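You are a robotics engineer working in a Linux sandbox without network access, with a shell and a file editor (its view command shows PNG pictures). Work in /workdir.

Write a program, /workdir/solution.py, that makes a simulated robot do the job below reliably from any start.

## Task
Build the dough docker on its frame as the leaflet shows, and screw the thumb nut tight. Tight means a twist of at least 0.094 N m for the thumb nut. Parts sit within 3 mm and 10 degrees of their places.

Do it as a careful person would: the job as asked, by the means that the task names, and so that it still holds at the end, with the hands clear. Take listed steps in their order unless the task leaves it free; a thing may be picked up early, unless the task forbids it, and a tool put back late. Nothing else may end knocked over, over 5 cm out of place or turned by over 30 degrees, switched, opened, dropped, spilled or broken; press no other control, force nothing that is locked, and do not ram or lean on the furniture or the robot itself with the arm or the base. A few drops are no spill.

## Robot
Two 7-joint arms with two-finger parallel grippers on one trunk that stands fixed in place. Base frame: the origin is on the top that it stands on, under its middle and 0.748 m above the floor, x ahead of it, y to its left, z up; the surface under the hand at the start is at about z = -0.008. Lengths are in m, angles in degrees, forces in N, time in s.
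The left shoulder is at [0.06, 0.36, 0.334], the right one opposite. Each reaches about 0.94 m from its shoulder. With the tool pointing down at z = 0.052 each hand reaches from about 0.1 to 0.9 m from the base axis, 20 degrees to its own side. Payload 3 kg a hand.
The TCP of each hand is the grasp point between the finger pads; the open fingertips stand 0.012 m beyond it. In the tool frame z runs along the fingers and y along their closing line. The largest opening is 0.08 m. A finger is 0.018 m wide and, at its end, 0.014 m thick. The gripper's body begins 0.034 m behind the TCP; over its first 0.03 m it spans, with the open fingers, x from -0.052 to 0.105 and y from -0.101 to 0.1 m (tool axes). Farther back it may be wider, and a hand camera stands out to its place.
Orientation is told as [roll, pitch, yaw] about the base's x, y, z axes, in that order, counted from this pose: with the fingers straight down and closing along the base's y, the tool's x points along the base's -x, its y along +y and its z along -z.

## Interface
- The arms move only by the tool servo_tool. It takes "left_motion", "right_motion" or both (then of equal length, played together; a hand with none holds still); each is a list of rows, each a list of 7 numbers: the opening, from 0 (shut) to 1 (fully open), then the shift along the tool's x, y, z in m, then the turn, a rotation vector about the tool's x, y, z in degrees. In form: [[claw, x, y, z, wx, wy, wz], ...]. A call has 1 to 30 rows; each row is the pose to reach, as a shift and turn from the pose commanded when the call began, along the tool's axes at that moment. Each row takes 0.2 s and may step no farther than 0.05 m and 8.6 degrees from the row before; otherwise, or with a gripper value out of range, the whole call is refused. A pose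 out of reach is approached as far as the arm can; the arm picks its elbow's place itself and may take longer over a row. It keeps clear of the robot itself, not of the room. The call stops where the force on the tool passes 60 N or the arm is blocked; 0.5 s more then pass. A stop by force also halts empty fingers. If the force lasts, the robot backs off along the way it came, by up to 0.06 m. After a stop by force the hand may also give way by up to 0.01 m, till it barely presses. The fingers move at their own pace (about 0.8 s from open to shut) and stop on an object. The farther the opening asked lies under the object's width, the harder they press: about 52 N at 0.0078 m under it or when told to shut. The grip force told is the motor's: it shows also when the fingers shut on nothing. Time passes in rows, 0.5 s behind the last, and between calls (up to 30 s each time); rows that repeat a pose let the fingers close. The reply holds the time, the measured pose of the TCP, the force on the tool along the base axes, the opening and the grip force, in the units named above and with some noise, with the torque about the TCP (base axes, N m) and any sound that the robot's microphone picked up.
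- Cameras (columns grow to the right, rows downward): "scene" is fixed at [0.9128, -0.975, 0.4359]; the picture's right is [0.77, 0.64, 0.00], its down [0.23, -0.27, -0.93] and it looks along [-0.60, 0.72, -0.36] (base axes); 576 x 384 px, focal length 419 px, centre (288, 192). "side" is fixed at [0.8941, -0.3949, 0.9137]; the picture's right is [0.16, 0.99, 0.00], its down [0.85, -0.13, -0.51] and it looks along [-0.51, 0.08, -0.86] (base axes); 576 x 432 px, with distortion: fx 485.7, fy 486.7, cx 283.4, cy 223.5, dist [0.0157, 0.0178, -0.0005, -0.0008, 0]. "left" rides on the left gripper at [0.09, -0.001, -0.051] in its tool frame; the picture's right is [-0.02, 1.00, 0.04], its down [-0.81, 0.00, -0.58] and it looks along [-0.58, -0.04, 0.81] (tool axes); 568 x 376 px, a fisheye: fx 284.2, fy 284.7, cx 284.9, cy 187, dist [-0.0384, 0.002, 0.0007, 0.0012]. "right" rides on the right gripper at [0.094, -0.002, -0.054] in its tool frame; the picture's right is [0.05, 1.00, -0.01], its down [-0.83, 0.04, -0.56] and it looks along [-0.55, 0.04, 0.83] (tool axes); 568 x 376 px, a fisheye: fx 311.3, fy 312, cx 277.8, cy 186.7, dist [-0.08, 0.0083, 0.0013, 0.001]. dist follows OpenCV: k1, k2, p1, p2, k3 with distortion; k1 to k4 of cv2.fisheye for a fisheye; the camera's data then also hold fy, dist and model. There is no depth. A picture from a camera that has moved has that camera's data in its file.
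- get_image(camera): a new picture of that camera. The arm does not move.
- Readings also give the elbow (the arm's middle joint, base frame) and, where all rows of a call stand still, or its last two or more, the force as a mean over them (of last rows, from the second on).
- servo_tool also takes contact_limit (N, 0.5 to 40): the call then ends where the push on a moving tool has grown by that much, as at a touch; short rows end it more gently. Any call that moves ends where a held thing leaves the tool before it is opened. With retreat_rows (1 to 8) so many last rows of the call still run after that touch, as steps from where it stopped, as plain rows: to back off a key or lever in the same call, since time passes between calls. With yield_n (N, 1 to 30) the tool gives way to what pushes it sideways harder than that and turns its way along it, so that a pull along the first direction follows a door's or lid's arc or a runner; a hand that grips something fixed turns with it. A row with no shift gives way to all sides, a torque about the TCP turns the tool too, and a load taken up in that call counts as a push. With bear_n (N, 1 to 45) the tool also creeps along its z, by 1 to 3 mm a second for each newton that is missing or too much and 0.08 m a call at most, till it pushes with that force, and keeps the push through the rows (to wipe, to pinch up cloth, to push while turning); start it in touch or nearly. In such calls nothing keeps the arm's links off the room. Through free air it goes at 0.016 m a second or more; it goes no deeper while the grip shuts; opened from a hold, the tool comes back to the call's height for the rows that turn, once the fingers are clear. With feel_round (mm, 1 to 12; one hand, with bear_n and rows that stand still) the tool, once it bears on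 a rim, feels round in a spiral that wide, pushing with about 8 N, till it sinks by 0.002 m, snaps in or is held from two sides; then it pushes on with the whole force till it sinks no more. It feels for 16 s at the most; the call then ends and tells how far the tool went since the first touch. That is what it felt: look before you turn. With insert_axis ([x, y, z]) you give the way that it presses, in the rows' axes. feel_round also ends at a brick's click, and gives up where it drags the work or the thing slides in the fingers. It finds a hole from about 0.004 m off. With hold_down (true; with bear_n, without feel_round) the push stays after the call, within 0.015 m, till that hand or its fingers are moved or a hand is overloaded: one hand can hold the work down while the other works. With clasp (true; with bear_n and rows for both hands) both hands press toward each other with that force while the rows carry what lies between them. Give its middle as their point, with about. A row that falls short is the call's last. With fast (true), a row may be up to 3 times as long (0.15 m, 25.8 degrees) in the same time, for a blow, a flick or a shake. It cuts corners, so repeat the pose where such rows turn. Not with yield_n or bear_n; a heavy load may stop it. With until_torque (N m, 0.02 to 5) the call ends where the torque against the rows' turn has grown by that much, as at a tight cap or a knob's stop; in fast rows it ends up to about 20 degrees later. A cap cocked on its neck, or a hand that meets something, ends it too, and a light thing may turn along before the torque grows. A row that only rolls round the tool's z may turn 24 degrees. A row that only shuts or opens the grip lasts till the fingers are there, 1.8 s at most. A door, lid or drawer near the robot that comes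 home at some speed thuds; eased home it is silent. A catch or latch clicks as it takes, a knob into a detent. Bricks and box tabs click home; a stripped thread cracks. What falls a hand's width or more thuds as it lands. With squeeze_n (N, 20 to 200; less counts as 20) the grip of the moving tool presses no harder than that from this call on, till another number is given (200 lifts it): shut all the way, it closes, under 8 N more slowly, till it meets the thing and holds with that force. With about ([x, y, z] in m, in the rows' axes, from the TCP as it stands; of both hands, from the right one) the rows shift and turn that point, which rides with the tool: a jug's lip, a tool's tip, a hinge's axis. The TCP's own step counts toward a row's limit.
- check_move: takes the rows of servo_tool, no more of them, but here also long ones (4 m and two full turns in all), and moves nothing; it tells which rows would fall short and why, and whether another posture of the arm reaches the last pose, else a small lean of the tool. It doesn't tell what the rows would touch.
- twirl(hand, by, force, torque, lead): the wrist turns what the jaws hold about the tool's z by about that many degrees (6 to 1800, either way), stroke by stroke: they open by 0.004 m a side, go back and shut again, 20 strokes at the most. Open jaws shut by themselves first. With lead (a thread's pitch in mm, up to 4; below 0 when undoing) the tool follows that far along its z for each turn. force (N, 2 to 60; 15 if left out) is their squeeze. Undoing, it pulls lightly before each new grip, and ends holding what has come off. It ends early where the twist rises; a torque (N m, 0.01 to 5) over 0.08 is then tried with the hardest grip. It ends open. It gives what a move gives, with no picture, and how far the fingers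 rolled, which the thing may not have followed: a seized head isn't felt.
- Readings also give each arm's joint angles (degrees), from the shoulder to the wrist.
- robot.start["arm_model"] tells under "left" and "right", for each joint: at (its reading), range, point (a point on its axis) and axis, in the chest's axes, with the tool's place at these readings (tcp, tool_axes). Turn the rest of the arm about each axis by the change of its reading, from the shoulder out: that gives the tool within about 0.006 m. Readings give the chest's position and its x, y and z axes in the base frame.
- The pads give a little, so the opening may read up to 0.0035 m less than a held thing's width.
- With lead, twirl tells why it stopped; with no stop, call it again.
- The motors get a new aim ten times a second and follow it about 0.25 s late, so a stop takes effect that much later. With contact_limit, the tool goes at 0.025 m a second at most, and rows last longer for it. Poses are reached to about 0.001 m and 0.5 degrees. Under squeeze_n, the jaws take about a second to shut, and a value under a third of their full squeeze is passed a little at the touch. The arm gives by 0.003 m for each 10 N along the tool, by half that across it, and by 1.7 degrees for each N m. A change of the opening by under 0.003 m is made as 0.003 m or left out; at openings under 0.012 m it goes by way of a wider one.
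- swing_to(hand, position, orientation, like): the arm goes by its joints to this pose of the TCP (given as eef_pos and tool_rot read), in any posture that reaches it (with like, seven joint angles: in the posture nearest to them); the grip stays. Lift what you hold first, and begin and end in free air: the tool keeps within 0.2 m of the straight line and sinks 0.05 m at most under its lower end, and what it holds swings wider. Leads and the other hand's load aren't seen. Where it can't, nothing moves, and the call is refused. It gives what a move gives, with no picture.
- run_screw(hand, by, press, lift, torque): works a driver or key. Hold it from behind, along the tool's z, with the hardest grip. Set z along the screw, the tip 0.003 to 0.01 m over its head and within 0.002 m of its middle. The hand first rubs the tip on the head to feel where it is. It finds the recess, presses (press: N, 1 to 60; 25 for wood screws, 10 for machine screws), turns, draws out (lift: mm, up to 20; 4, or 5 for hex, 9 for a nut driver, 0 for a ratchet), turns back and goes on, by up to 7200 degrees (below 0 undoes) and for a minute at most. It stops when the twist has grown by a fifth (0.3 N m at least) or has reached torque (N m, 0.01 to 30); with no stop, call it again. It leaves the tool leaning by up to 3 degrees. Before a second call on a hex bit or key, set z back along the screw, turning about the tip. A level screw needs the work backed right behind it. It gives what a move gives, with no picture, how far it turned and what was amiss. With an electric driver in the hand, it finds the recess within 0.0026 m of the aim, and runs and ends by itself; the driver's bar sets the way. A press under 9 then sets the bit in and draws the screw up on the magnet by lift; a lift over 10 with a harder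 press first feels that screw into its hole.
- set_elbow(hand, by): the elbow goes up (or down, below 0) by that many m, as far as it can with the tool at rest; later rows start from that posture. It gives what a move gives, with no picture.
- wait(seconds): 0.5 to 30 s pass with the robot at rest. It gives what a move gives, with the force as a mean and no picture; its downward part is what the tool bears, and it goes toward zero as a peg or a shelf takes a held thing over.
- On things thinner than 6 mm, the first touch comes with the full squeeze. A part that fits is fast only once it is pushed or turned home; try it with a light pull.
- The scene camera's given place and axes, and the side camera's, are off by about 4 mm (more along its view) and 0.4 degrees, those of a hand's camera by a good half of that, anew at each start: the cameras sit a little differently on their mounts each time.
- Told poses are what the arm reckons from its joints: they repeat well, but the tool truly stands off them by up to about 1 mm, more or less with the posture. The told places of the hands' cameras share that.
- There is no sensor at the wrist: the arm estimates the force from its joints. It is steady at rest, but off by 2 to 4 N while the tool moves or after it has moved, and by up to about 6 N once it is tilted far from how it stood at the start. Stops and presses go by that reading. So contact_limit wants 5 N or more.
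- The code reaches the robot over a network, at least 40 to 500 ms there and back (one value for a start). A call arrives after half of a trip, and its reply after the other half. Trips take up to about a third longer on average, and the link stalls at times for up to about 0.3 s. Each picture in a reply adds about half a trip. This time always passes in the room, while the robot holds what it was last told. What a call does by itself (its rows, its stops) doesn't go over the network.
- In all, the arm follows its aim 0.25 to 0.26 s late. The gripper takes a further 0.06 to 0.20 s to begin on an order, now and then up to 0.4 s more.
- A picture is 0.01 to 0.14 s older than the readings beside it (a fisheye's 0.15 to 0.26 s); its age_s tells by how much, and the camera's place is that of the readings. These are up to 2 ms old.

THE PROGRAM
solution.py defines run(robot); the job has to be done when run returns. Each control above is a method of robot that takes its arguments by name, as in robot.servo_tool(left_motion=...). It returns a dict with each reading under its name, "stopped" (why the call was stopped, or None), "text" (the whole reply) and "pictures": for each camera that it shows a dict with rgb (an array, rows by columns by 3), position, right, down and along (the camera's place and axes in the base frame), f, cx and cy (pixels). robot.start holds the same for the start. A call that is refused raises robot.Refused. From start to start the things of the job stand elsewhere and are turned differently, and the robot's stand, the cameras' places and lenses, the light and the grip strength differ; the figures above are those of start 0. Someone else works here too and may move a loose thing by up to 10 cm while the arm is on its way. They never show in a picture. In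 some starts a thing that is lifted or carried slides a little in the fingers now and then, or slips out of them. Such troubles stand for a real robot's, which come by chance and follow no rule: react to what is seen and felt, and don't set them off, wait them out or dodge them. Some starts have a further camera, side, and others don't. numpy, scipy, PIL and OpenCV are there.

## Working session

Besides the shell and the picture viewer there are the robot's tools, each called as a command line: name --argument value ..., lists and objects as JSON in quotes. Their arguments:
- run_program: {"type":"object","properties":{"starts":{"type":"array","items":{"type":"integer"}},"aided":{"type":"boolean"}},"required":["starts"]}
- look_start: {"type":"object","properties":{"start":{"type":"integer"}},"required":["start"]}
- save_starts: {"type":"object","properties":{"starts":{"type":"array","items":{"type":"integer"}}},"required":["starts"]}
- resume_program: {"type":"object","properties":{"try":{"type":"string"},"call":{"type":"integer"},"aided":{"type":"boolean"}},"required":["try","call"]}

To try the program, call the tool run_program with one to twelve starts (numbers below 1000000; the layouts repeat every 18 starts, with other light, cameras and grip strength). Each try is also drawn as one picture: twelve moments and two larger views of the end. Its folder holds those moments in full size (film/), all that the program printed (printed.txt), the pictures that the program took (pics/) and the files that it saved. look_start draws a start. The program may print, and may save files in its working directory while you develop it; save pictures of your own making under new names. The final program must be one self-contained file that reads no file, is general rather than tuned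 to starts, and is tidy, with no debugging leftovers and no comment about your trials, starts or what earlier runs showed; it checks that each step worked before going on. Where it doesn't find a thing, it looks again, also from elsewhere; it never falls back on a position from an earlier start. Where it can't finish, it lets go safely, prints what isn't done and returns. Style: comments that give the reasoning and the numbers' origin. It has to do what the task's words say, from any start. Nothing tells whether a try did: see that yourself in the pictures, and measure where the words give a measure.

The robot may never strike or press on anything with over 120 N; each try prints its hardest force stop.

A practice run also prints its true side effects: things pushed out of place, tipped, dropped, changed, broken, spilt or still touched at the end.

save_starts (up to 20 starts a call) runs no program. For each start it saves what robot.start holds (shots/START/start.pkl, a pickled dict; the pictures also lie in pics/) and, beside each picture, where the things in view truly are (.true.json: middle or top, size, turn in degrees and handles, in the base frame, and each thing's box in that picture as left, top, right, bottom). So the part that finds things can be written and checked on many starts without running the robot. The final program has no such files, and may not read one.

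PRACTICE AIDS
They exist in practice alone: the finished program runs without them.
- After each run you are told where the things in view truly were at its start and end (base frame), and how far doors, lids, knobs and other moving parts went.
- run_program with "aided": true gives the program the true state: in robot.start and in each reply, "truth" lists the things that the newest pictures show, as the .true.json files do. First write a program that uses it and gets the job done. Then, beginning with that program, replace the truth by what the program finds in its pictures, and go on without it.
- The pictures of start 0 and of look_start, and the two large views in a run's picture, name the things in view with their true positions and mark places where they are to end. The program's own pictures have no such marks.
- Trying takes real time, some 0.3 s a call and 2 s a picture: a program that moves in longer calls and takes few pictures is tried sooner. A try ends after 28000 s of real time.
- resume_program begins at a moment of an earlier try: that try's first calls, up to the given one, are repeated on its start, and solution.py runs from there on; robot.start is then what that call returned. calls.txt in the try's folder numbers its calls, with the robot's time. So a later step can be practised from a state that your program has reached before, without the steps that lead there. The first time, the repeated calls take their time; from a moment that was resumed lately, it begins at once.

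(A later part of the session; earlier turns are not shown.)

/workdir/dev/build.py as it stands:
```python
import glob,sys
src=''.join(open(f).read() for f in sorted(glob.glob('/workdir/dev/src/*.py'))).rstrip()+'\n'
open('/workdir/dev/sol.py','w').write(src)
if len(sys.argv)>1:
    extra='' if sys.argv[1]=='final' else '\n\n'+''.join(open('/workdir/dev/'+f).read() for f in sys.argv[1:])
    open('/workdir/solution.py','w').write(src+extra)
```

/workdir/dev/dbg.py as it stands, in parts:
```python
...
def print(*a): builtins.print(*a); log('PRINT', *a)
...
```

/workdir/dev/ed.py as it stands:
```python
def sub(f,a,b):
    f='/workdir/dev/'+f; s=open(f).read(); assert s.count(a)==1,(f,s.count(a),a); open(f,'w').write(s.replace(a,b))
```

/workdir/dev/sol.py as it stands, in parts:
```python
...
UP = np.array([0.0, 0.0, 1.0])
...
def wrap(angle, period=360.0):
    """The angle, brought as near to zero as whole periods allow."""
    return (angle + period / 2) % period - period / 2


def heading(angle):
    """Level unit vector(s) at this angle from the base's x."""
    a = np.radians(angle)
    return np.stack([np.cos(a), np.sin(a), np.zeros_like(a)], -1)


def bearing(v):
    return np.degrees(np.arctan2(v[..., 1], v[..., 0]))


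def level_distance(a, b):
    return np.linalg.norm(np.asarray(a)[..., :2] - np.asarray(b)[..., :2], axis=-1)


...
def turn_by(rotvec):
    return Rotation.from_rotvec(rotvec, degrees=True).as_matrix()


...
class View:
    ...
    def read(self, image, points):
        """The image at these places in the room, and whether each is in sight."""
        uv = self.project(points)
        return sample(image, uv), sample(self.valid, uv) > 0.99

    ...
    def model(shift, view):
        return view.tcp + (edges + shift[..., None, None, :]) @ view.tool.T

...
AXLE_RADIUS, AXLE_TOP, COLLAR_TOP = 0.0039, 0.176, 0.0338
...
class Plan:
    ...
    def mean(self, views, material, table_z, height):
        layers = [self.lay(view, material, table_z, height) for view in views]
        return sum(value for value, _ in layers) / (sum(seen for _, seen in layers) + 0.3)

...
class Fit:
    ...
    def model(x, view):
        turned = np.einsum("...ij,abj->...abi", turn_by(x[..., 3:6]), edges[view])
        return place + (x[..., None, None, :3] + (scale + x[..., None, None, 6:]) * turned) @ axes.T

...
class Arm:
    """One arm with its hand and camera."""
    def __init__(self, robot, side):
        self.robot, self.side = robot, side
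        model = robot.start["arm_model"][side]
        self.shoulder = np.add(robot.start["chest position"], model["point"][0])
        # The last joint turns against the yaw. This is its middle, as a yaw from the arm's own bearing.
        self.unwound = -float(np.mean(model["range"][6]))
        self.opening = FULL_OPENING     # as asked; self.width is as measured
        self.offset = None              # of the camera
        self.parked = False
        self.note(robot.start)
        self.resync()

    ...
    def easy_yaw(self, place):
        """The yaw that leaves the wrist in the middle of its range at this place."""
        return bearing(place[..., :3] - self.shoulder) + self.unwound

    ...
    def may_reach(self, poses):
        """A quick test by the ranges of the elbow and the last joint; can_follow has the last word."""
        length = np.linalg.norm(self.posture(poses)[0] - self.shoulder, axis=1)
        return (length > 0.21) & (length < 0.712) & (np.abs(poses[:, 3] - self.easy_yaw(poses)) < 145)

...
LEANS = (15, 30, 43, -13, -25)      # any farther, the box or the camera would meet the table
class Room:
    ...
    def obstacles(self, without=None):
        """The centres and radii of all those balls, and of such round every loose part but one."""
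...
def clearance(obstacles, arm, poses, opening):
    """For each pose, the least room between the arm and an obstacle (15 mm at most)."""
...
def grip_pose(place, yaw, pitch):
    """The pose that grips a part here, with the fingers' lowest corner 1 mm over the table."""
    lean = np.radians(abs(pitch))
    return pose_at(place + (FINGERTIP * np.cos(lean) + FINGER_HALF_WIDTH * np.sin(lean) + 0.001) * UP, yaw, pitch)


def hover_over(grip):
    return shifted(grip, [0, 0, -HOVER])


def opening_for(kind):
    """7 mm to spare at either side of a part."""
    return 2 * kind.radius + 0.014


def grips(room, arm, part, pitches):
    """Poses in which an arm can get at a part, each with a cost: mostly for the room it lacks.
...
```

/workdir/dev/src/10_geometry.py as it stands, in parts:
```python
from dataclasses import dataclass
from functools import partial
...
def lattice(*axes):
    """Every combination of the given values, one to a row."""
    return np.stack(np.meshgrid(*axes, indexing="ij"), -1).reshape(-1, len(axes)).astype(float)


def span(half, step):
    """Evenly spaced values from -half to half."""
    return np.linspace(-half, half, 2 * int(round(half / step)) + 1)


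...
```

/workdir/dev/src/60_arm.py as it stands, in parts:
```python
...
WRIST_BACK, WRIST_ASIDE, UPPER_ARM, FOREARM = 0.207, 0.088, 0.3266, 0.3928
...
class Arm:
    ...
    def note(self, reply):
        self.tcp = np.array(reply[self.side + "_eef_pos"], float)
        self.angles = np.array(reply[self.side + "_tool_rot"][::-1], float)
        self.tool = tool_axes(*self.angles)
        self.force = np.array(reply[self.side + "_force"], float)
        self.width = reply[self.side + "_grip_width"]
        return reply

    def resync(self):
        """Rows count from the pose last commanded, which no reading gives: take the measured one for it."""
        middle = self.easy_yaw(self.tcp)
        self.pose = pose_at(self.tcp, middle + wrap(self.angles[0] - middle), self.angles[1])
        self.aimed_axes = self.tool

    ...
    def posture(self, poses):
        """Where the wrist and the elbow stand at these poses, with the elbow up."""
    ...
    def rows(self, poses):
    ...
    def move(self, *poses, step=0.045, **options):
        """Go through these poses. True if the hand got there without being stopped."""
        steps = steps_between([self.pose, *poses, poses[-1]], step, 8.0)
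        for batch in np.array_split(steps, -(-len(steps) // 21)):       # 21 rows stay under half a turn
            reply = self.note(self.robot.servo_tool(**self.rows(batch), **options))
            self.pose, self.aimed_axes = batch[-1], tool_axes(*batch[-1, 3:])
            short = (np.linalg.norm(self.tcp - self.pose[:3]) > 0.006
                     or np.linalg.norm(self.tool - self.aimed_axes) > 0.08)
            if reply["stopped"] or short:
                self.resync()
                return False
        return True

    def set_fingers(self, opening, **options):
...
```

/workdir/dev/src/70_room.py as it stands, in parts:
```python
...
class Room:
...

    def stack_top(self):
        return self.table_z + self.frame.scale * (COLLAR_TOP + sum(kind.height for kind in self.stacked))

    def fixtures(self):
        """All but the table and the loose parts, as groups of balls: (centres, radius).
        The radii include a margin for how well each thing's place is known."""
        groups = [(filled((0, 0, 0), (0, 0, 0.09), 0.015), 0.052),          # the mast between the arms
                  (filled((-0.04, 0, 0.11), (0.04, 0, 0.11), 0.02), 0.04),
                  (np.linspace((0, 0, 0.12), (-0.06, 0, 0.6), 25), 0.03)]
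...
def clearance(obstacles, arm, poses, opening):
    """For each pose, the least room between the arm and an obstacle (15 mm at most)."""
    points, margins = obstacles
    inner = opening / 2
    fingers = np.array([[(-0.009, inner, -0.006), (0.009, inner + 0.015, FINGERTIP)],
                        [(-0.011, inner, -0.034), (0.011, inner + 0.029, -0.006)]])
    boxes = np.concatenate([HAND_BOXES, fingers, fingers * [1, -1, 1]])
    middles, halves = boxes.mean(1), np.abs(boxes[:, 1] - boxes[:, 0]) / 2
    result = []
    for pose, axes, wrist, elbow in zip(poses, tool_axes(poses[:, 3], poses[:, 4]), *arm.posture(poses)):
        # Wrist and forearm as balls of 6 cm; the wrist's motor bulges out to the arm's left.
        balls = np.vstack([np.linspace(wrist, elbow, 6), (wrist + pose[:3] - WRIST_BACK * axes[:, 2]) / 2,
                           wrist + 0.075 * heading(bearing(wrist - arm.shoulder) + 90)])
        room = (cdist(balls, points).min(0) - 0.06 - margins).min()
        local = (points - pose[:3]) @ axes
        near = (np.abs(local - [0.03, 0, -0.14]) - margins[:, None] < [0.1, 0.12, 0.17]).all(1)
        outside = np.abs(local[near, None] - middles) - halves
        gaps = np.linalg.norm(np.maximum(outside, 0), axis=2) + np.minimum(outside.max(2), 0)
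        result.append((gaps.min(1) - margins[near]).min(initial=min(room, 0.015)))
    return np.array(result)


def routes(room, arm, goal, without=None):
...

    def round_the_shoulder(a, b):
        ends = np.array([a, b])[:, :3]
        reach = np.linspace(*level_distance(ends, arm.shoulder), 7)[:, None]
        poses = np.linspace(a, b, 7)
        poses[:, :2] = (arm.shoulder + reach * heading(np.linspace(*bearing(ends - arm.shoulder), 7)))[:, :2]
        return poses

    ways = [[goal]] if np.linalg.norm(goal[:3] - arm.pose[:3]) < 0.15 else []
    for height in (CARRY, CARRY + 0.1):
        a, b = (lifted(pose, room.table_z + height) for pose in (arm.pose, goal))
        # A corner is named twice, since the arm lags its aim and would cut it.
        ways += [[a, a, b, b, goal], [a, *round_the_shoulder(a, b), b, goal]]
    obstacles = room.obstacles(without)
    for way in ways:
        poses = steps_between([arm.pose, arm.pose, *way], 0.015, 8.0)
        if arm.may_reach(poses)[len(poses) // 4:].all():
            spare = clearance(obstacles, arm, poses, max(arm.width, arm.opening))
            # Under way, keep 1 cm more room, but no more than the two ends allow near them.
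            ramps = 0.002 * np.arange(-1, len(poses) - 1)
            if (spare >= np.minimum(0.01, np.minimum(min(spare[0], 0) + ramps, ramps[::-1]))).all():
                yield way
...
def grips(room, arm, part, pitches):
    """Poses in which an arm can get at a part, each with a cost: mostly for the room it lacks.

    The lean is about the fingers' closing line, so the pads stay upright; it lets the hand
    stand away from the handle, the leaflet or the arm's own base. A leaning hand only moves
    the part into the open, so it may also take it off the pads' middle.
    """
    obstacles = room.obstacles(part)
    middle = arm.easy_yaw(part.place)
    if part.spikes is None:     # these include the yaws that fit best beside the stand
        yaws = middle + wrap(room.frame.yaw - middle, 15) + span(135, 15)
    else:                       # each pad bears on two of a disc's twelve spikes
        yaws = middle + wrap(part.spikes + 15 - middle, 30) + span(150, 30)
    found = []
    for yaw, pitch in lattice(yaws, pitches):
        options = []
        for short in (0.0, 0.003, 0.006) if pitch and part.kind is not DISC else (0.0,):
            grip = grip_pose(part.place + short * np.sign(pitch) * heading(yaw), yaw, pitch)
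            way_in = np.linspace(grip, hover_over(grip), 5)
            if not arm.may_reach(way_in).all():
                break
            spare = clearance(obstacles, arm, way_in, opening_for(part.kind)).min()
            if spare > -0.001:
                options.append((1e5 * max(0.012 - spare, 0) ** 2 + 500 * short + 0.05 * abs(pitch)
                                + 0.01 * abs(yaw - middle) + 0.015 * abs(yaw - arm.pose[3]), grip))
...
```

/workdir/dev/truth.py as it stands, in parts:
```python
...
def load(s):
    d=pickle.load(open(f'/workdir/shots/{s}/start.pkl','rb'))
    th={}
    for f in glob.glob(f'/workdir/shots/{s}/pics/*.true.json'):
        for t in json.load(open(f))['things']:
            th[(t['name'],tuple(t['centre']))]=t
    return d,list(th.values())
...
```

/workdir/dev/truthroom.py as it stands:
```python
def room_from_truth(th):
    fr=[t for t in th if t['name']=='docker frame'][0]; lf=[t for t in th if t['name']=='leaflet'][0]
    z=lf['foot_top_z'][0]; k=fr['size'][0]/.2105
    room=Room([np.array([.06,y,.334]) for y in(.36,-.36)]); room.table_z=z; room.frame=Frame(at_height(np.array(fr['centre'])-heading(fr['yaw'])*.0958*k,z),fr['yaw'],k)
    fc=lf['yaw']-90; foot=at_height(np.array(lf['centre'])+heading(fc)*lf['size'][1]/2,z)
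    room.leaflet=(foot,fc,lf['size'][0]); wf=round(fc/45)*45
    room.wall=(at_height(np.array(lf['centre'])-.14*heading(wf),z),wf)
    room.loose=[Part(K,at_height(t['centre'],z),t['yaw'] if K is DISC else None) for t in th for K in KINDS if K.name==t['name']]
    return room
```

```bash
cd /workdir/dev; python3 - <<'E'
from ed import sub
sub('src/60_arm.py','''        # The last joint turns against the yaw. This is its middle, as a yaw from the arm's own bearing.
        self.unwound = -float(np.mean(model["range"][6]))
''','''        self.sense = np.sign(model["axis"][0][2])       # one arm counts its turning joints the other way
        # The last joint turns against the first. This is its middle, as a yaw from the arm's own bearing.
        self.unwound = -self.sense * np.mean(model["range"][6])
''')
E
python3 build.py; cat > t_plan3.py <<'E'
from sol import *; from truth import *; import sys,time
exec(open('truthroom.py').read())
class Rb: pass
for s in range(18):
    d,th=load(s if s!=1 else 19); r=Rb(); r.start=d; room=room_from_truth(th); arms=[Arm(r,x) for x in('left','right')]
    arms.sort(key=lambda a:level_distance(a.shoulder,room.frame.foot)); out=[]
    for p in room.loose:
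        res=[]
        for a in arms:
            g=grips(room,a,p,[0]) or grips(room,a,p,LEANS)
            res.append('-' if not g else '%d/%.0f'%(min(g,key=lambda e:e[0])[1][4],min(c for c,_ in g)))
            if res[0].startswith('0') and int(res[0][2:])<12: break
        else: out.append((*res,[round(float(level_distance(p.place,a.shoulder)),2) for a in arms],p.kind.name[-4:]))
    rs=[level_distance(p.place,arms[0].shoulder) for p in room.loose]
    print(s,arms[0].side,[round(float(level_distance(a.shoulder,room.frame.foot)),2) for a in arms],'wall',[round(float((a.shoulder-room.wall[0])@heading(room.wall[1])),2) for a in arms],'r %.2f-%.2f'%(min(rs),max(rs)),out)
E
python3 t_plan3.py
```

```text
0 right [0.34, 0.66] wall [0.8, 0.29] r 0.16-0.63 [('15/1', '-25/3', [0.27, 0.85], 'bush'), ('43/7', '-25/7', [0.4, 0.69], 'acer'), ('30/4', '-13/3', [0.16, 0.56], 'acer'), ('15/2', '0/3', [0.4, 0.34], 'disc'), ('15/1', '15/3', [0.27, 0.77], 'acer'), ('-13/14', '-', [0.32, 0.74], 'bush'), ('30/3', '0/1', [0.22, 0.59], ' nut')]
1 left [0.4, 0.64] wall [0.81, 0.3] r 0.20-0.67 [('15/2', '0/1', [0.27, 0.49], 'bush'), ('43/7', '-25/7', [0.43, 0.45], 'acer'), ('30/3', '0/10', [0.2, 0.53], 'acer'), ('15/1', '0/1', [0.23, 0.73], 'acer'), ('30/3', '0/1', [0.22, 0.64], 'acer'), ('15/2', '0/1', [0.28, 0.66], 'disc'), ('15/2', '0/2', [0.48, 0.58], 'bush')]
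2 right [0.38, 0.62] wall [0.79, 0.79] r 0.22-0.67 [('15/2', '0/1', [0.27, 0.59], 'disc'), ('43/5', '0/13', [0.45, 0.65], 'acer'), ('30/2', '0/1', [0.22, 0.66], 'acer'), ('15/1', '43/12', [0.29, 0.84], 'acer'), ('30/2', '-25/3', [0.22, 0.83], 'disc')]
3 left [0.4, 0.67] wall [0.85, 0.35] r 0.21-0.63 [('43/9', '0/1', [0.27, 0.52], 'bush'), ('43/4', '-25/4', [0.43, 0.52], 'acer'), ('43/6', '-25/7', [0.43, 0.58], 'acer'), ('15/2', '0/2', [0.27, 0.63], 'acer'), ('15/1', '0/1', [0.28, 0.74], 'disc'), ('15/2', '15/2', [0.23, 0.5], 'acer'), ('30/3', '0/1', [0.21, 0.56], ' nut')]
4 right [0.37, 0.56] wall [0.86, 0.35] r 0.17-0.66 [('15/2', '0/2', [0.48, 0.59], 'bush'), ('30/3', '0/2', [0.18, 0.55], 'disc'), ('15/2', '0/4', [0.29, 0.44], 'disc'), ('15/2', '0/1', [0.45, 0.49], 'disc'), ('30/2', '0/1', [0.17, 0.62], 'acer'), ('30/2', '0/2', [0.48, 0.66], 'bush'), ('15/2', '15/2', [0.28, 0.64], ' nut')]
5 left [0.36, 0.67] wall [0.78, 0.27] r 0.17-0.54 [('-', '-13/5', [0.3, 0.67], 'acer'), ('-25/6', '-25/3', [0.41, 0.47], 'acer'), ('-25/6', '0/8', [0.42, 0.65], 'acer'), ('15/4', '0/2', [0.49, 0.59], 'disc'), ('30/2', '0/1', [0.17, 0.67], 'acer'), ('15/1', '0/1', [0.23, 0.74], 'acer'), ('15/4', '0/2', [0.23, 0.54], 'disc'), ('15/1', '0/5', [0.46, 0.69], 'bush')]
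6 right [0.34, 0.58] wall [0.8, 0.29] r 0.19-0.54 [('15/1', '0/1', [0.25, 0.73], 'acer'), ('30/2', '-13/2', [0.2, 0.8], 'disc'), ('30/3', '0/1', [0.19, 0.6], 'disc'), ('43/11', '-25/8', [0.41, 0.68], 'bush')]
7 left [0.34, 0.78] wall [0.8, 0.8] r 0.20-0.53 [('15/1', '-', [0.25, 0.92], 'disc'), ('15/1', '-25/5', [0.23, 0.83], 'disc'), ('-25/4', '0/1', [0.27, 0.78], 'bush'), ('30/2', '0/1', [0.2, 0.68], ' nut')]
8 left [0.41, 0.66] wall [0.85, 0.34] r 0.22-0.71 [('15/2', '0/1', [0.51, 0.58], 'disc'), ('-25/7', '-25/3', [0.43, 0.45], 'acer'), ('30/3', '0/1', [0.22, 0.55], 'disc'), ('-', '-25/5', [0.22, 0.51], 'acer'), ('43/12', '-25/13', [0.38, 0.45], 'bush')]
9 right [0.4, 0.69] wall [0.83, 0.32] r 0.24-0.66 [('43/3', '-13/2', [0.53, 0.8], 'bush'), ('-13/2', '43/5', [0.36, 0.75], 'acer'), ('15/1', '0/1', [0.24, 0.68], 'disc')]
10 right [0.39, 0.46] wall [0.83, 0.32] r 0.29-0.59 [('15/2', '15/2', [0.48, 0.27], 'disc'), ('30/3', '0/2', [0.47, 0.56], 'acer'), ('15/2', '0/1', [0.48, 0.44], 'acer'), ('0/12', '0/12', [0.54, 0.44], 'acer'), ('-', '-', [0.32, 0.57], 'disc')]
11 right [0.4, 0.66] wall [0.87, 0.36] r 0.28-0.77 [('43/3', '-', [0.58, 0.85], 'disc'), ('15/2', '0/1', [0.28, 0.53], 'disc')]
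12 right [0.32, 0.67] wall [0.78, 0.27] r 0.16-0.60 [('43/4', '0/1', [0.22, 0.64], 'bush'), ('0/13', '0/12', [0.37, 0.37], 'disc'), ('43/4', '-13/3', [0.16, 0.56], 'disc'), ('43/3', '-', [0.48, 0.86], 'acer'), ('30/2', '0/2', [0.45, 0.74], 'disc'), ('30/4', '-13/2', [0.22, 0.74], 'disc'), ('15/2', '0/1', [0.41, 0.65], ' nut')]
13 right [0.3, 0.7] wall [0.76, 0.76] r 0.18-0.55 [('-', '0/3', [0.18, 0.76], 'acer'), ('30/3', '0/1', [0.2, 0.63], 'disc'), ('43/5', '-', [0.23, 0.84], 'acer'), ('15/2', '0/1', [0.41, 0.67], 'disc'), ('-25/8', '-', [0.33, 0.92], 'acer'), ('43/8', '-', [0.35, 0.85], 'bush'), ('15/2', '0/1', [0.4, 0.75], ' nut')]
14 left [0.42, 0.77] wall [0.82, 0.31] r 0.23-0.59 [('15/2', '0/1', [0.23, 0.56], 'bush'), ('15/1', '0/1', [0.55, 0.76], 'disc'), ('43/5', '0/4', [0.47, 0.72], 'disc'), ('15/1', '-', [0.25, 0.86], 'disc'), ('15/1', '0/1', [0.25, 0.77], 'disc'), ('43/3', '30/3', [0.26, 0.46], 'bush')]
15 right [0.37, 0.65] wall [0.81, 0.3] r 0.19-0.58 [('30/3', '-25/4', [0.31, 0.42], 'disc'), ('-25/2', '-25/12', [0.36, 0.77], 'acer'), ('43/3', '-25/4', [0.45, 0.69], 'disc'), ('30/3', '0/1', [0.19, 0.57], 'acer'), ('15/1', '-13/2', [0.22, 0.82], 'acer'), ('30/3', '0/1', [0.22, 0.67], 'acer'), ('15/2', '0/1', [0.28, 0.52], 'disc')]
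16 right [0.34, 0.59] wall [0.76, 0.26] r 0.19-0.57 [('43/9', '0/10', [0.19, 0.53], 'disc'), ('15/2', '30/6', [0.28, 0.86], 'acer'), ('30/2', '0/1', [0.19, 0.67], 'disc'), ('0/21', '0/1', [0.46, 0.66], 'acer'), ('30/3', '0/1', [0.21, 0.55], 'disc'), ('15/2', '0/1', [0.25, 0.56], 'acer'), ('15/2', '15/8', [0.26, 0.7], 'disc'), ('15/1', '-13/2', [0.28, 0.8], 'acer'), ('43/9', '43/19', [0.44, 0.28], 'disc'), ('0/16', '0/1', [0.44, 0.54], 'bush')]
17 right [0.38, 0.62] wall [0.85, 0.34] r 0.13-0.65 [('15/2', '0/1', [0.27, 0.47], 'disc'), ('-', '-25/23', [0.43, 0.62], 'acer'), ('0/17', '0/1', [0.5, 0.58], 'disc'), ('15/2', '-13/2', [0.28, 0.67], 'disc'), ('43/4', '0/13', [0.13, 0.72], 'disc'), ('-25/14', '-', [0.5, 0.85], 'bush')]
```

```bash
cd /workdir/dev; cat > t_hard.py <<'E'
from sol import *; from truth import *; import sys,time
exec(open('truthroom.py').read())
class Rb: pass
s=int(sys.argv[1]); rr=float(sys.argv[2]); nm=sys.argv[3]
d,th=load(s); r=Rb(); r.start=d; room=room_from_truth(th); arms=[Arm(r,x) for x in('left','right')]
arms.sort(key=lambda a:level_distance(a.shoulder,room.frame.foot))
for p in room.loose:
    if p.kind.name[-4:]!=nm or abs(level_distance(p.place,arms[0].shoulder)-rr)>.006: continue
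    print(s,'k',room.frame.scale,p.kind.name,((p.place-room.frame.foot)@turn_by(room.frame.yaw*UP)*1e3).round(),'spikes rel',p.spikes and wrap(p.spikes-room.frame.yaw,30))
    ob=room.obstacles(p)
    for a in arms:
        res=[]
        for yaw in room.frame.yaw+np.arange(-180,180,5):
            yaw=a.easy_yaw(p.place)+wrap(yaw-a.easy_yaw(p.place))
            for pitch in (0,*LEANS):
                g=grip_pose(p.place,yaw,pitch); w=np.linspace(g,hover_over(g),5)
                res.append((round(clearance(ob,a,w,opening_for(p.kind)).min()*1e3,1),round(wrap(yaw-room.frame.yaw)),pitch,round(yaw-a.easy_yaw(p.place)),bool(a.may_reach(w).all())))
        print(a.side,[tuple(map(float,x)) for x in sorted(res,reverse=True)[:10]])
E
python3 t_hard.py 10 .32 disc;  python3 t_hard.py 28 .32 disc; python3 t_hard.py 17 .43 acer; python3 t_hard.py 5 .30 acer;  python3 t_hard.py 8 .22 acer; python3 t_hard.py 13 .18 acer
```

```text
10 k 0.9501187648456058 spiked disc [ 90. -60.   0.] spikes rel 1.0
right [(6.9, 90.0, -13.0, -43.0, 0.0), (5.2, 95.0, -13.0, -38.0, 0.0), (5.2, 85.0, -13.0, -48.0, 0.0), (3.6, 100.0, -13.0, -33.0, 0.0), (3.6, 80.0, -13.0, -53.0, 0.0), (2.5, 75.0, -13.0, -58.0, 0.0), (2.4, 105.0, -13.0, -28.0, 0.0), (1.6, 70.0, -13.0, -63.0, 0.0), (0.7, 110.0, -25.0, -23.0, 0.0), (-0.3, 110.0, -13.0, -23.0, 0.0)]
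left [(14.3, 90.0, -25.0, 153.0, 0.0), (12.0, 95.0, -25.0, 158.0, 0.0), (8.1, 85.0, -25.0, 148.0, 0.0), (8.0, 100.0, -25.0, 163.0, 0.0), (4.5, 105.0, -25.0, 168.0, 0.0), (3.6, 100.0, -13.0, 163.0, 0.0), (3.0, 95.0, -13.0, 158.0, 0.0), (2.7, -70.0, 43.0, -7.0, 1.0), (2.4, 105.0, -13.0, 168.0, 0.0), (1.8, 80.0, -25.0, 143.0, 0.0)]
28 k 0.9501187648456058 spiked disc [ 90. -60.   0.] spikes rel 1.0
right [(6.9, 90.0, -13.0, -43.0, 0.0), (5.2, 95.0, -13.0, -38.0, 0.0), (5.2, 85.0, -13.0, -48.0, 0.0), (3.6, 100.0, -13.0, -33.0, 0.0), (3.6, 80.0, -13.0, -53.0, 0.0), (2.5, 75.0, -13.0, -58.0, 0.0), (2.4, 105.0, -13.0, -28.0, 0.0), (1.6, 70.0, -13.0, -63.0, 0.0), (0.7, 110.0, -25.0, -23.0, 0.0), (-0.3, 110.0, -13.0, -23.0, 0.0)]
left [(14.3, 90.0, -25.0, 153.0, 0.0), (12.0, 95.0, -25.0, 158.0, 0.0), (8.1, 85.0, -25.0, 148.0, 0.0), (8.0, 100.0, -25.0, 163.0, 0.0), (4.5, 105.0, -25.0, 168.0, 0.0), (3.6, 100.0, -13.0, 163.0, 0.0), (3.0, 95.0, -13.0, 158.0, 0.0), (2.7, -70.0, 43.0, -7.0, 1.0), (2.4, 105.0, -13.0, 168.0, 0.0), (1.8, 80.0, -25.0, 143.0, 0.0)]
17 k 1.0213776722090262 spacer [16. 43.  0.] spikes rel None
right [(-2.1, -90.0, -25.0, 155.0, 0.0), (-3.2, -85.0, -25.0, 160.0, 0.0), (-3.3, -95.0, -25.0, 150.0, 0.0), (-4.0, -100.0, -25.0, 145.0, 1.0), (-4.2, -80.0, -25.0, 165.0, 0.0), (-4.3, 100.0, 43.0, -15.0, 1.0), (-4.3, 100.0, 30.0, -15.0, 1.0), (-4.8, 105.0, 43.0, -10.0, 1.0), (-4.9, 105.0, 30.0, -10.0, 1.0), (-5.0, -105.0, -25.0, 140.0, 1.0)]
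left [(-2.1, -90.0, -25.0, -30.0, 1.0), (-3.2, -85.0, -25.0, -25.0, 1.0), (-3.3, -95.0, -25.0, -35.0, 1.0), (-4.0, -100.0, -25.0, -40.0, 1.0), (-4.2, -80.0, -25.0, -20.0, 1.0), (-4.3, 100.0, 43.0, 160.0, 0.0), (-4.3, 100.0, 30.0, 160.0, 0.0), (-4.8, 105.0, 43.0, 165.0, 0.0), (-4.9, 105.0, 30.0, 165.0, 0.0), (-5.0, -105.0, -25.0, -45.0, 1.0)]
5 k 1.0546318289786223 spacer [ 15. -59.   0.] spikes rel None
left [(8.5, 95.0, -13.0, 28.0, 0.0), (8.4, 100.0, -13.0, 33.0, 0.0), (7.4, 90.0, -13.0, 23.0, 0.0), (5.9, 85.0, -13.0, 18.0, 0.0), (5.8, 105.0, -13.0, 38.0, 0.0), (4.1, 80.0, -13.0, 13.0, 0.0), (3.7, 75.0, -13.0, 8.0, 0.0), (3.6, 110.0, -13.0, 43.0, 0.0), (3.6, 70.0, -13.0, 3.0, 0.0), (1.6, 65.0, -13.0, -2.0, 0.0)]
right [(8.5, 95.0, -13.0, -149.0, 0.0), (8.4, 100.0, -13.0, -144.0, 1.0), (7.4, 90.0, -13.0, -154.0, 0.0), (5.9, 85.0, -13.0, -159.0, 0.0), (5.8, 105.0, -13.0, -139.0, 1.0), (4.1, 100.0, -25.0, -144.0, 0.0), (4.1, 80.0, -13.0, -164.0, 0.0), (3.7, 75.0, -13.0, -169.0, 0.0), (3.6, 110.0, -13.0, -134.0, 1.0), (3.6, 70.0, -13.0, -174.0, 0.0)]
8 k 0.9453681710213777 spacer [ 347. -232.    0.] spikes rel None
left [(7.0, 70.0, 15.0, 75.0, 0.0), (4.9, -60.0, 43.0, -55.0, 0.0), (4.3, -65.0, 43.0, -60.0, 0.0), (1.2, 145.0, 43.0, 150.0, 0.0), (0.5, 65.0, 15.0, 70.0, 0.0), (0.2, 75.0, 15.0, 80.0, 0.0), (-1.5, -55.0, 43.0, -50.0, 1.0), (-1.5, -60.0, 30.0, -55.0, 0.0), (-3.3, 150.0, 43.0, 155.0, 0.0), (-4.4, 140.0, 43.0, 145.0, 0.0)]
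right [(15.0, 155.0, 43.0, -126.0, 1.0), (13.3, 160.0, 30.0, -121.0, 1.0), (12.6, 160.0, 43.0, -121.0, 1.0), (11.5, -15.0, -25.0, 64.0, 1.0), (9.7, -20.0, -25.0, 59.0, 1.0), (8.2, 150.0, 43.0, -131.0, 1.0), (8.1, 155.0, 30.0, -126.0, 1.0), (6.9, 165.0, 30.0, -116.0, 1.0), (6.5, -10.0, -25.0, 69.0, 1.0), (3.1, 170.0, 30.0, -111.0, 1.0)]
13 k 1.01187648456057 spacer [  99. -119.    0.] spikes rel None
right [(-0.1, 80.0, 15.0, -46.0, 0.0), (-0.2, 85.0, 15.0, -41.0, 0.0), (-0.3, 75.0, 15.0, -51.0, 0.0), (-0.7, 90.0, 15.0, -36.0, 0.0), (-0.9, 70.0, 15.0, -56.0, 0.0), (-1.5, 95.0, 15.0, -31.0, 0.0), (-1.9, 65.0, 15.0, -61.0, 0.0), (-2.4, -10.0, 43.0, -136.0, 0.0), (-2.7, 100.0, 15.0, -26.0, 0.0), (-2.7, -5.0, 43.0, -131.0, 0.0)]
left [(7.6, 130.0, 0.0, 164.0, 0.0), (7.6, 125.0, 0.0, 159.0, 0.0), (7.6, 120.0, 0.0, 154.0, 0.0), (7.6, 115.0, 0.0, 149.0, 0.0), (7.6, 45.0, 0.0, 79.0, 1.0), (7.6, 40.0, 0.0, 74.0, 1.0), (7.6, 35.0, 0.0, 69.0, 1.0), (7.6, -50.0, 0.0, -16.0, 1.0), (7.6, -140.0, 0.0, -106.0, 1.0), (7.6, -145.0, 0.0, -111.0, 1.0)]
```

```bash
cd /workdir/dev
python3 - <<'E'
from ed import sub
# --- arm
sub('src/60_arm.py','''        self.width = reply[self.side + "_grip_width"]
        return reply
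''','''        self.width = reply[self.side + "_grip_width"]
        self.joints = reply[self.side + "_joint angles"]
        self.stopped = reply.get("stopped")
        return reply
''')
sub('src/60_arm.py','''            reply = self.note(self.robot.servo_tool(**self.rows(batch), **options))
''','''            self.note(self.robot.servo_tool(**self.rows(batch), **options))
''')
sub('src/60_arm.py','''            if reply["stopped"] or short:
                self.resync()
                return False
        return True
''','''            if self.stopped or short:
                self.resync()
                return False
        return True

    def straighten(self):
        """With the hand upright and at rest, bring the elbow back to where posture() has it.
        Rows let the upper arm twist, which would take the elbow sideways into the room."""
        if abs(self.joints[2]) < 12:
            return
        outward = bearing(self.tcp - self.shoulder)
        like = [self.sense * outward, 0, 0, 100, 0, 80, self.sense * (outward - self.pose[3])]
        with suppress(self.robot.Refused):
            self.note(self.robot.swing_to(hand=self.side, position=self.pose[:3].tolist(),
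                                          orientation=[0, 0, float(wrap(self.pose[3]))],
                                          like=[float(angle) for angle in like]))
            self.resync()
''')
sub('src/10_geometry.py','from dataclasses import','from contextlib import suppress\nfrom dataclasses import')
# --- room
sub('src/70_room.py','''    def stack_top(self):
        return self.table_z + self.frame.scale * (COLLAR_TOP + sum(kind.height for kind in self.stacked))
''','''    def stack_top(self):
        return self.table_z + self.frame.scale * (COLLAR_TOP + sum(kind.height for kind in self.stacked))

    def set_table(self, z):
        self.table_z = z
        for place in [self.frame.foot] + [part.place for part in self.loose]:
            place[2] = z
''')
sub('src/70_room.py','''        # Wrist and forearm as balls of 6 cm; the wrist's motor bulges out to the arm's left.
        balls = np.vstack([np.linspace(wrist, elbow, 6), (wrist + pose[:3] - WRIST_BACK * axes[:, 2]) / 2,
                           wrist + 0.075 * heading(bearing(wrist - arm.shoulder) + 90)])
        room = (cdist(balls, points).min(0) - 0.06 - margins).min()
''','''        balls = np.vstack([np.linspace(elbow, wrist, 6), (wrist + pose[:3] - WRIST_BACK * axes[:, 2]) / 2,
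                           wrist + 0.075 * heading(bearing(wrist - arm.shoulder) + 90)])
        room = (cdist(balls, points) - radii[:, None] - margins).min()
''')
sub('src/70_room.py','''    result = []
    for pose, axes, wrist''','''    # Forearm and wrist as balls, the last for the motor that bulges out to the arm's left.
    # They grow toward the elbow, which may have drifted by some 6 cm.
    radii = np.array([*np.linspace(0.12, 0.06, 6), 0.06, 0.06])
    result = []
    for pose, axes, wrist''')
sub('src/70_room.py','''    ways = [[goal]] if np.linalg.norm(goal[:3] - arm.pose[:3]) < 0.15 else []
''','''    near = np.linalg.norm(goal[:3] - arm.pose[:3]) < 0.15 and abs(goal[3] - arm.pose[3]) < 65
    ways = [[goal]] if near else []
''')
sub('src/70_room.py','''        # A corner is named twice, since the arm lags its aim and would cut it.
        ways += [[a, a, b, b, goal], [a, *round_the_shoulder(a, b), b, goal]]
''','''        # The first corner is named twice, since the arm lags its aim and would cut it.
        ways += [[a, a, b, goal], [a, *round_the_shoulder(a, b), goal]]
''')
sub('src/70_room.py','''    if part.spikes is None:     # these include the yaws that fit best beside the stand
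        yaws = middle + wrap(room.frame.yaw - middle, 15) + span(135, 15)
    else:                       # each pad bears on two of a disc's twelve spikes
        yaws = middle + wrap(part.spikes + 15 - middle, 30) + span(150, 30)
    found = []
    for yaw, pitch in lattice(yaws, pitches):
        options = []
''','''
    def yaws(pitch):
        if part.spikes is None:     # these include the yaws that fit best beside the stand
            return middle + wrap(room.frame.yaw - middle, 15) + span(150, 15)
        # An upright pad bears on two of a disc's twelve spikes; a leaning one is too narrow
        # down there for that, and takes one.
        return middle + wrap(part.spikes + 15 * (pitch == 0) - middle, 30) + span(150, 30)

    found = []
    for yaw, pitch in ((yaw, pitch) for pitch in pitches for yaw in yaws(pitch)):
        options = []
''')
E
cat ed.py; grep -n "lean\|pitch" /workdir/runs/011_start10/log.txt | head -5; grep "reach" /workdir/runs/011_start10/log.txt | cut -c1-140 | head -30
```

```text
def sub(f,a,b):
    f='/workdir/dev/'+f; s=open(f).read(); assert s.count(a)==1,(f,s.count(a),a); open(f,'w').write(s.replace(a,b))
62:[203 334]   servo_tool {} [357.6  49.2 224.3] F [-0.6, -0.7, -0.8] T [0.19, -0.13, 0.15] w 0.0331 the left forearm leant on something, up to 130 N | hardest press of base, trunk or arm so far: 116 N | stops so far: 1 | stopped in row 7 (left hand): the arm was blocked (forearm on something outside); the commanded pose is now the measured one
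75:[236 386]   servo_tool {} [173.9  99.5  62.5] F [1.6, -0.5, -0.9] T [0.18, 0.18, -0.11] w 0.0471 the left forearm leant on something, up to 135 N | hardest press of base, trunk or arm so far: 131 N | stops so far: 2 | stopped in row 2 (left hand): the arm was blocked (forearm on something outside); the commanded pose is now the measured one
77:[238 388]   servo_tool {} [173.8  99.7  62.7] F [1.1, -0.1, -1.2] T [0.02, 0.07, 0.11] w 0.0471 the left forearm leant on something, up to 99 N | hardest press of base, trunk or arm so far: 131 N | stops so far: 3 | stopped in row 1 (left hand): the arm was blocked (forearm on something outside); the commanded pose is now the measured one
79:[240 390]   servo_tool {} [172.3  99.5  63.2] F [-2.2, -2.7, 1.1] T [0.42, -0.28, -0.18] w 0.0471 the left forearm leant on something, up to 85 N | hardest press of base, trunk or arm so far: 131 N | stops so far: 4 | stopped in row 2 (left hand): the arm was blocked (forearm on something outside); the commanded pose is now the measured one
81:[242 392]   servo_tool {} [177.7 102.5  63.4] F [1.8, -1.3, -0.1] T [0.19, 0.16, 0.0] w 0.0471 the left forearm leant on something, up to 246 N | hardest press of base, trunk or arm so far: 245 N | stops so far: 5 | stopped in row 2 (left hand): the arm was blocked (forearm on something outside); the commanded pose is now the measured one
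[30 65] reach end bush right [228.  -88.    2.4] [43.3  0. ] spare 11.1
[33 68] reach end bush right [227.1 -89.2   2.4] [43.3  0. ] spare 12.6
[54 108] reach spiked disc left [ 306.  -153.2    5.1] [ 43.3 -25. ] spare 15.0
[56 108]   check left hand would fall short: row 2 (row 2: the arm would meet the robot's body; short by 0.049 m and 0.0 degrees; another po
[57 108]   check left hand would fall short: row 8 (row 8: the arm would meet the robot's body; short by 0.049 m and 0.0 degrees; another po
[59 111] reach spiked disc left [ 305.1 -150.2    4.1] [ 59.3 -13. ] spare 0.8
[73 132] reach spiked disc left [ 260.6 -192.3    4.1] [ 58.3 -13. ] spare 15.0
[76 134] reach spiked disc left [ 261.1 -191.5    4.1] [ 58.5 -13. ] spare 15.0
[90 156] reach spiked disc left [ 245.8 -205.2    2.4] [58.3  0. ] spare 7.3
[93 158] reach spiked disc left [ 246.7 -206.1    2.4] [58.  0.] spare 7.9
[111 189] reach spacer left [350.   22.    2.4] [-91.7   0. ] spare 15.0
[114 192] reach spacer left [347.6  20.9   2.4] [-91.7   0. ] spare 12.4
[134 228] reach spiked disc right [138.5 -13.5   2.4] [178.3   0. ] spare 5.8
[137 230] reach spiked disc right [142.4  -9.9   2.4] [188.7   0. ] spare 6.7
[158 268] reach spacer left [422.5 -63.5   2.4] [-121.7    0. ] spare 12.5
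[161 271] reach spacer left [422.5 -67.9   2.4] [-121.7    0. ] spare 11.1
[180 303] reach spiked disc left [460.9 -18.7   2.4] [28.3  0. ] spare 11.5
[182 303]   check left hand would fall short: row 1, 2 (row 1: joint 1, 7 at its end (1 is at the shoulder); short by 0.001 m and 19.0 degre
[183 303]   check left hand would fall short: row 6, 7, 8 (row 6: joint 1, 7 at its end (1 is at the shoulder); short by 0.04 m and 0.0 degr
[185 305] reach spiked disc left [461.7 -17.3   2.4] [24.8  0. ] spare 5.7
[205 340] reach spacer left [ 370.  -274.3    2.4] [28.3  0. ] spare 15.0
[208 342] reach spacer left [ 370.2 -274.3    2.4] [28.3  0. ] spare 15.0
[226 371] reach spiked disc left [160.  109.    4.3] [-1.7 15. ] spare 15.0
[229 374] reach spiked disc left [161.6 105.2   4.3] [-23.8  15. ] spare 15.0
[264 412]   check left hand would fall short: row 1, 2, 3, 4, 5, 6, 7, 8, 9 (row 1: the arm would meet the robot's body; short by 0.086 m an
[265 412]   check left hand would fall short: row 1, 2, 3, 4, 5, 6, 7, 8, 9, 10, 11 (row 1: the arm would meet the robot's body; short by 0.
[266 412]   check left hand would fall short: row 1, 2, 3, 4, 5, 6, 7, 8, 9 (row 1: the arm would meet the robot's body; short by 0.082 m an
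[267 412]   check left hand would fall short: row 1, 2, 3, 4, 5, 6, 7, 8, 9, 10, 11, 12 (row 1: the arm would meet the robot's body; short b
[268 412]   check left hand would fall short: row 1, 2, 3, 4, 5, 6, 7, 8, 9 (row 1: the arm would meet the robot's body; short by 0.086 m an
[269 412]   check left hand would fall short: row 1, 2, 3, 4, 5, 6, 7, 8, 9, 10, 11 (row 1: the arm would meet the robot's body; short by 0.
```

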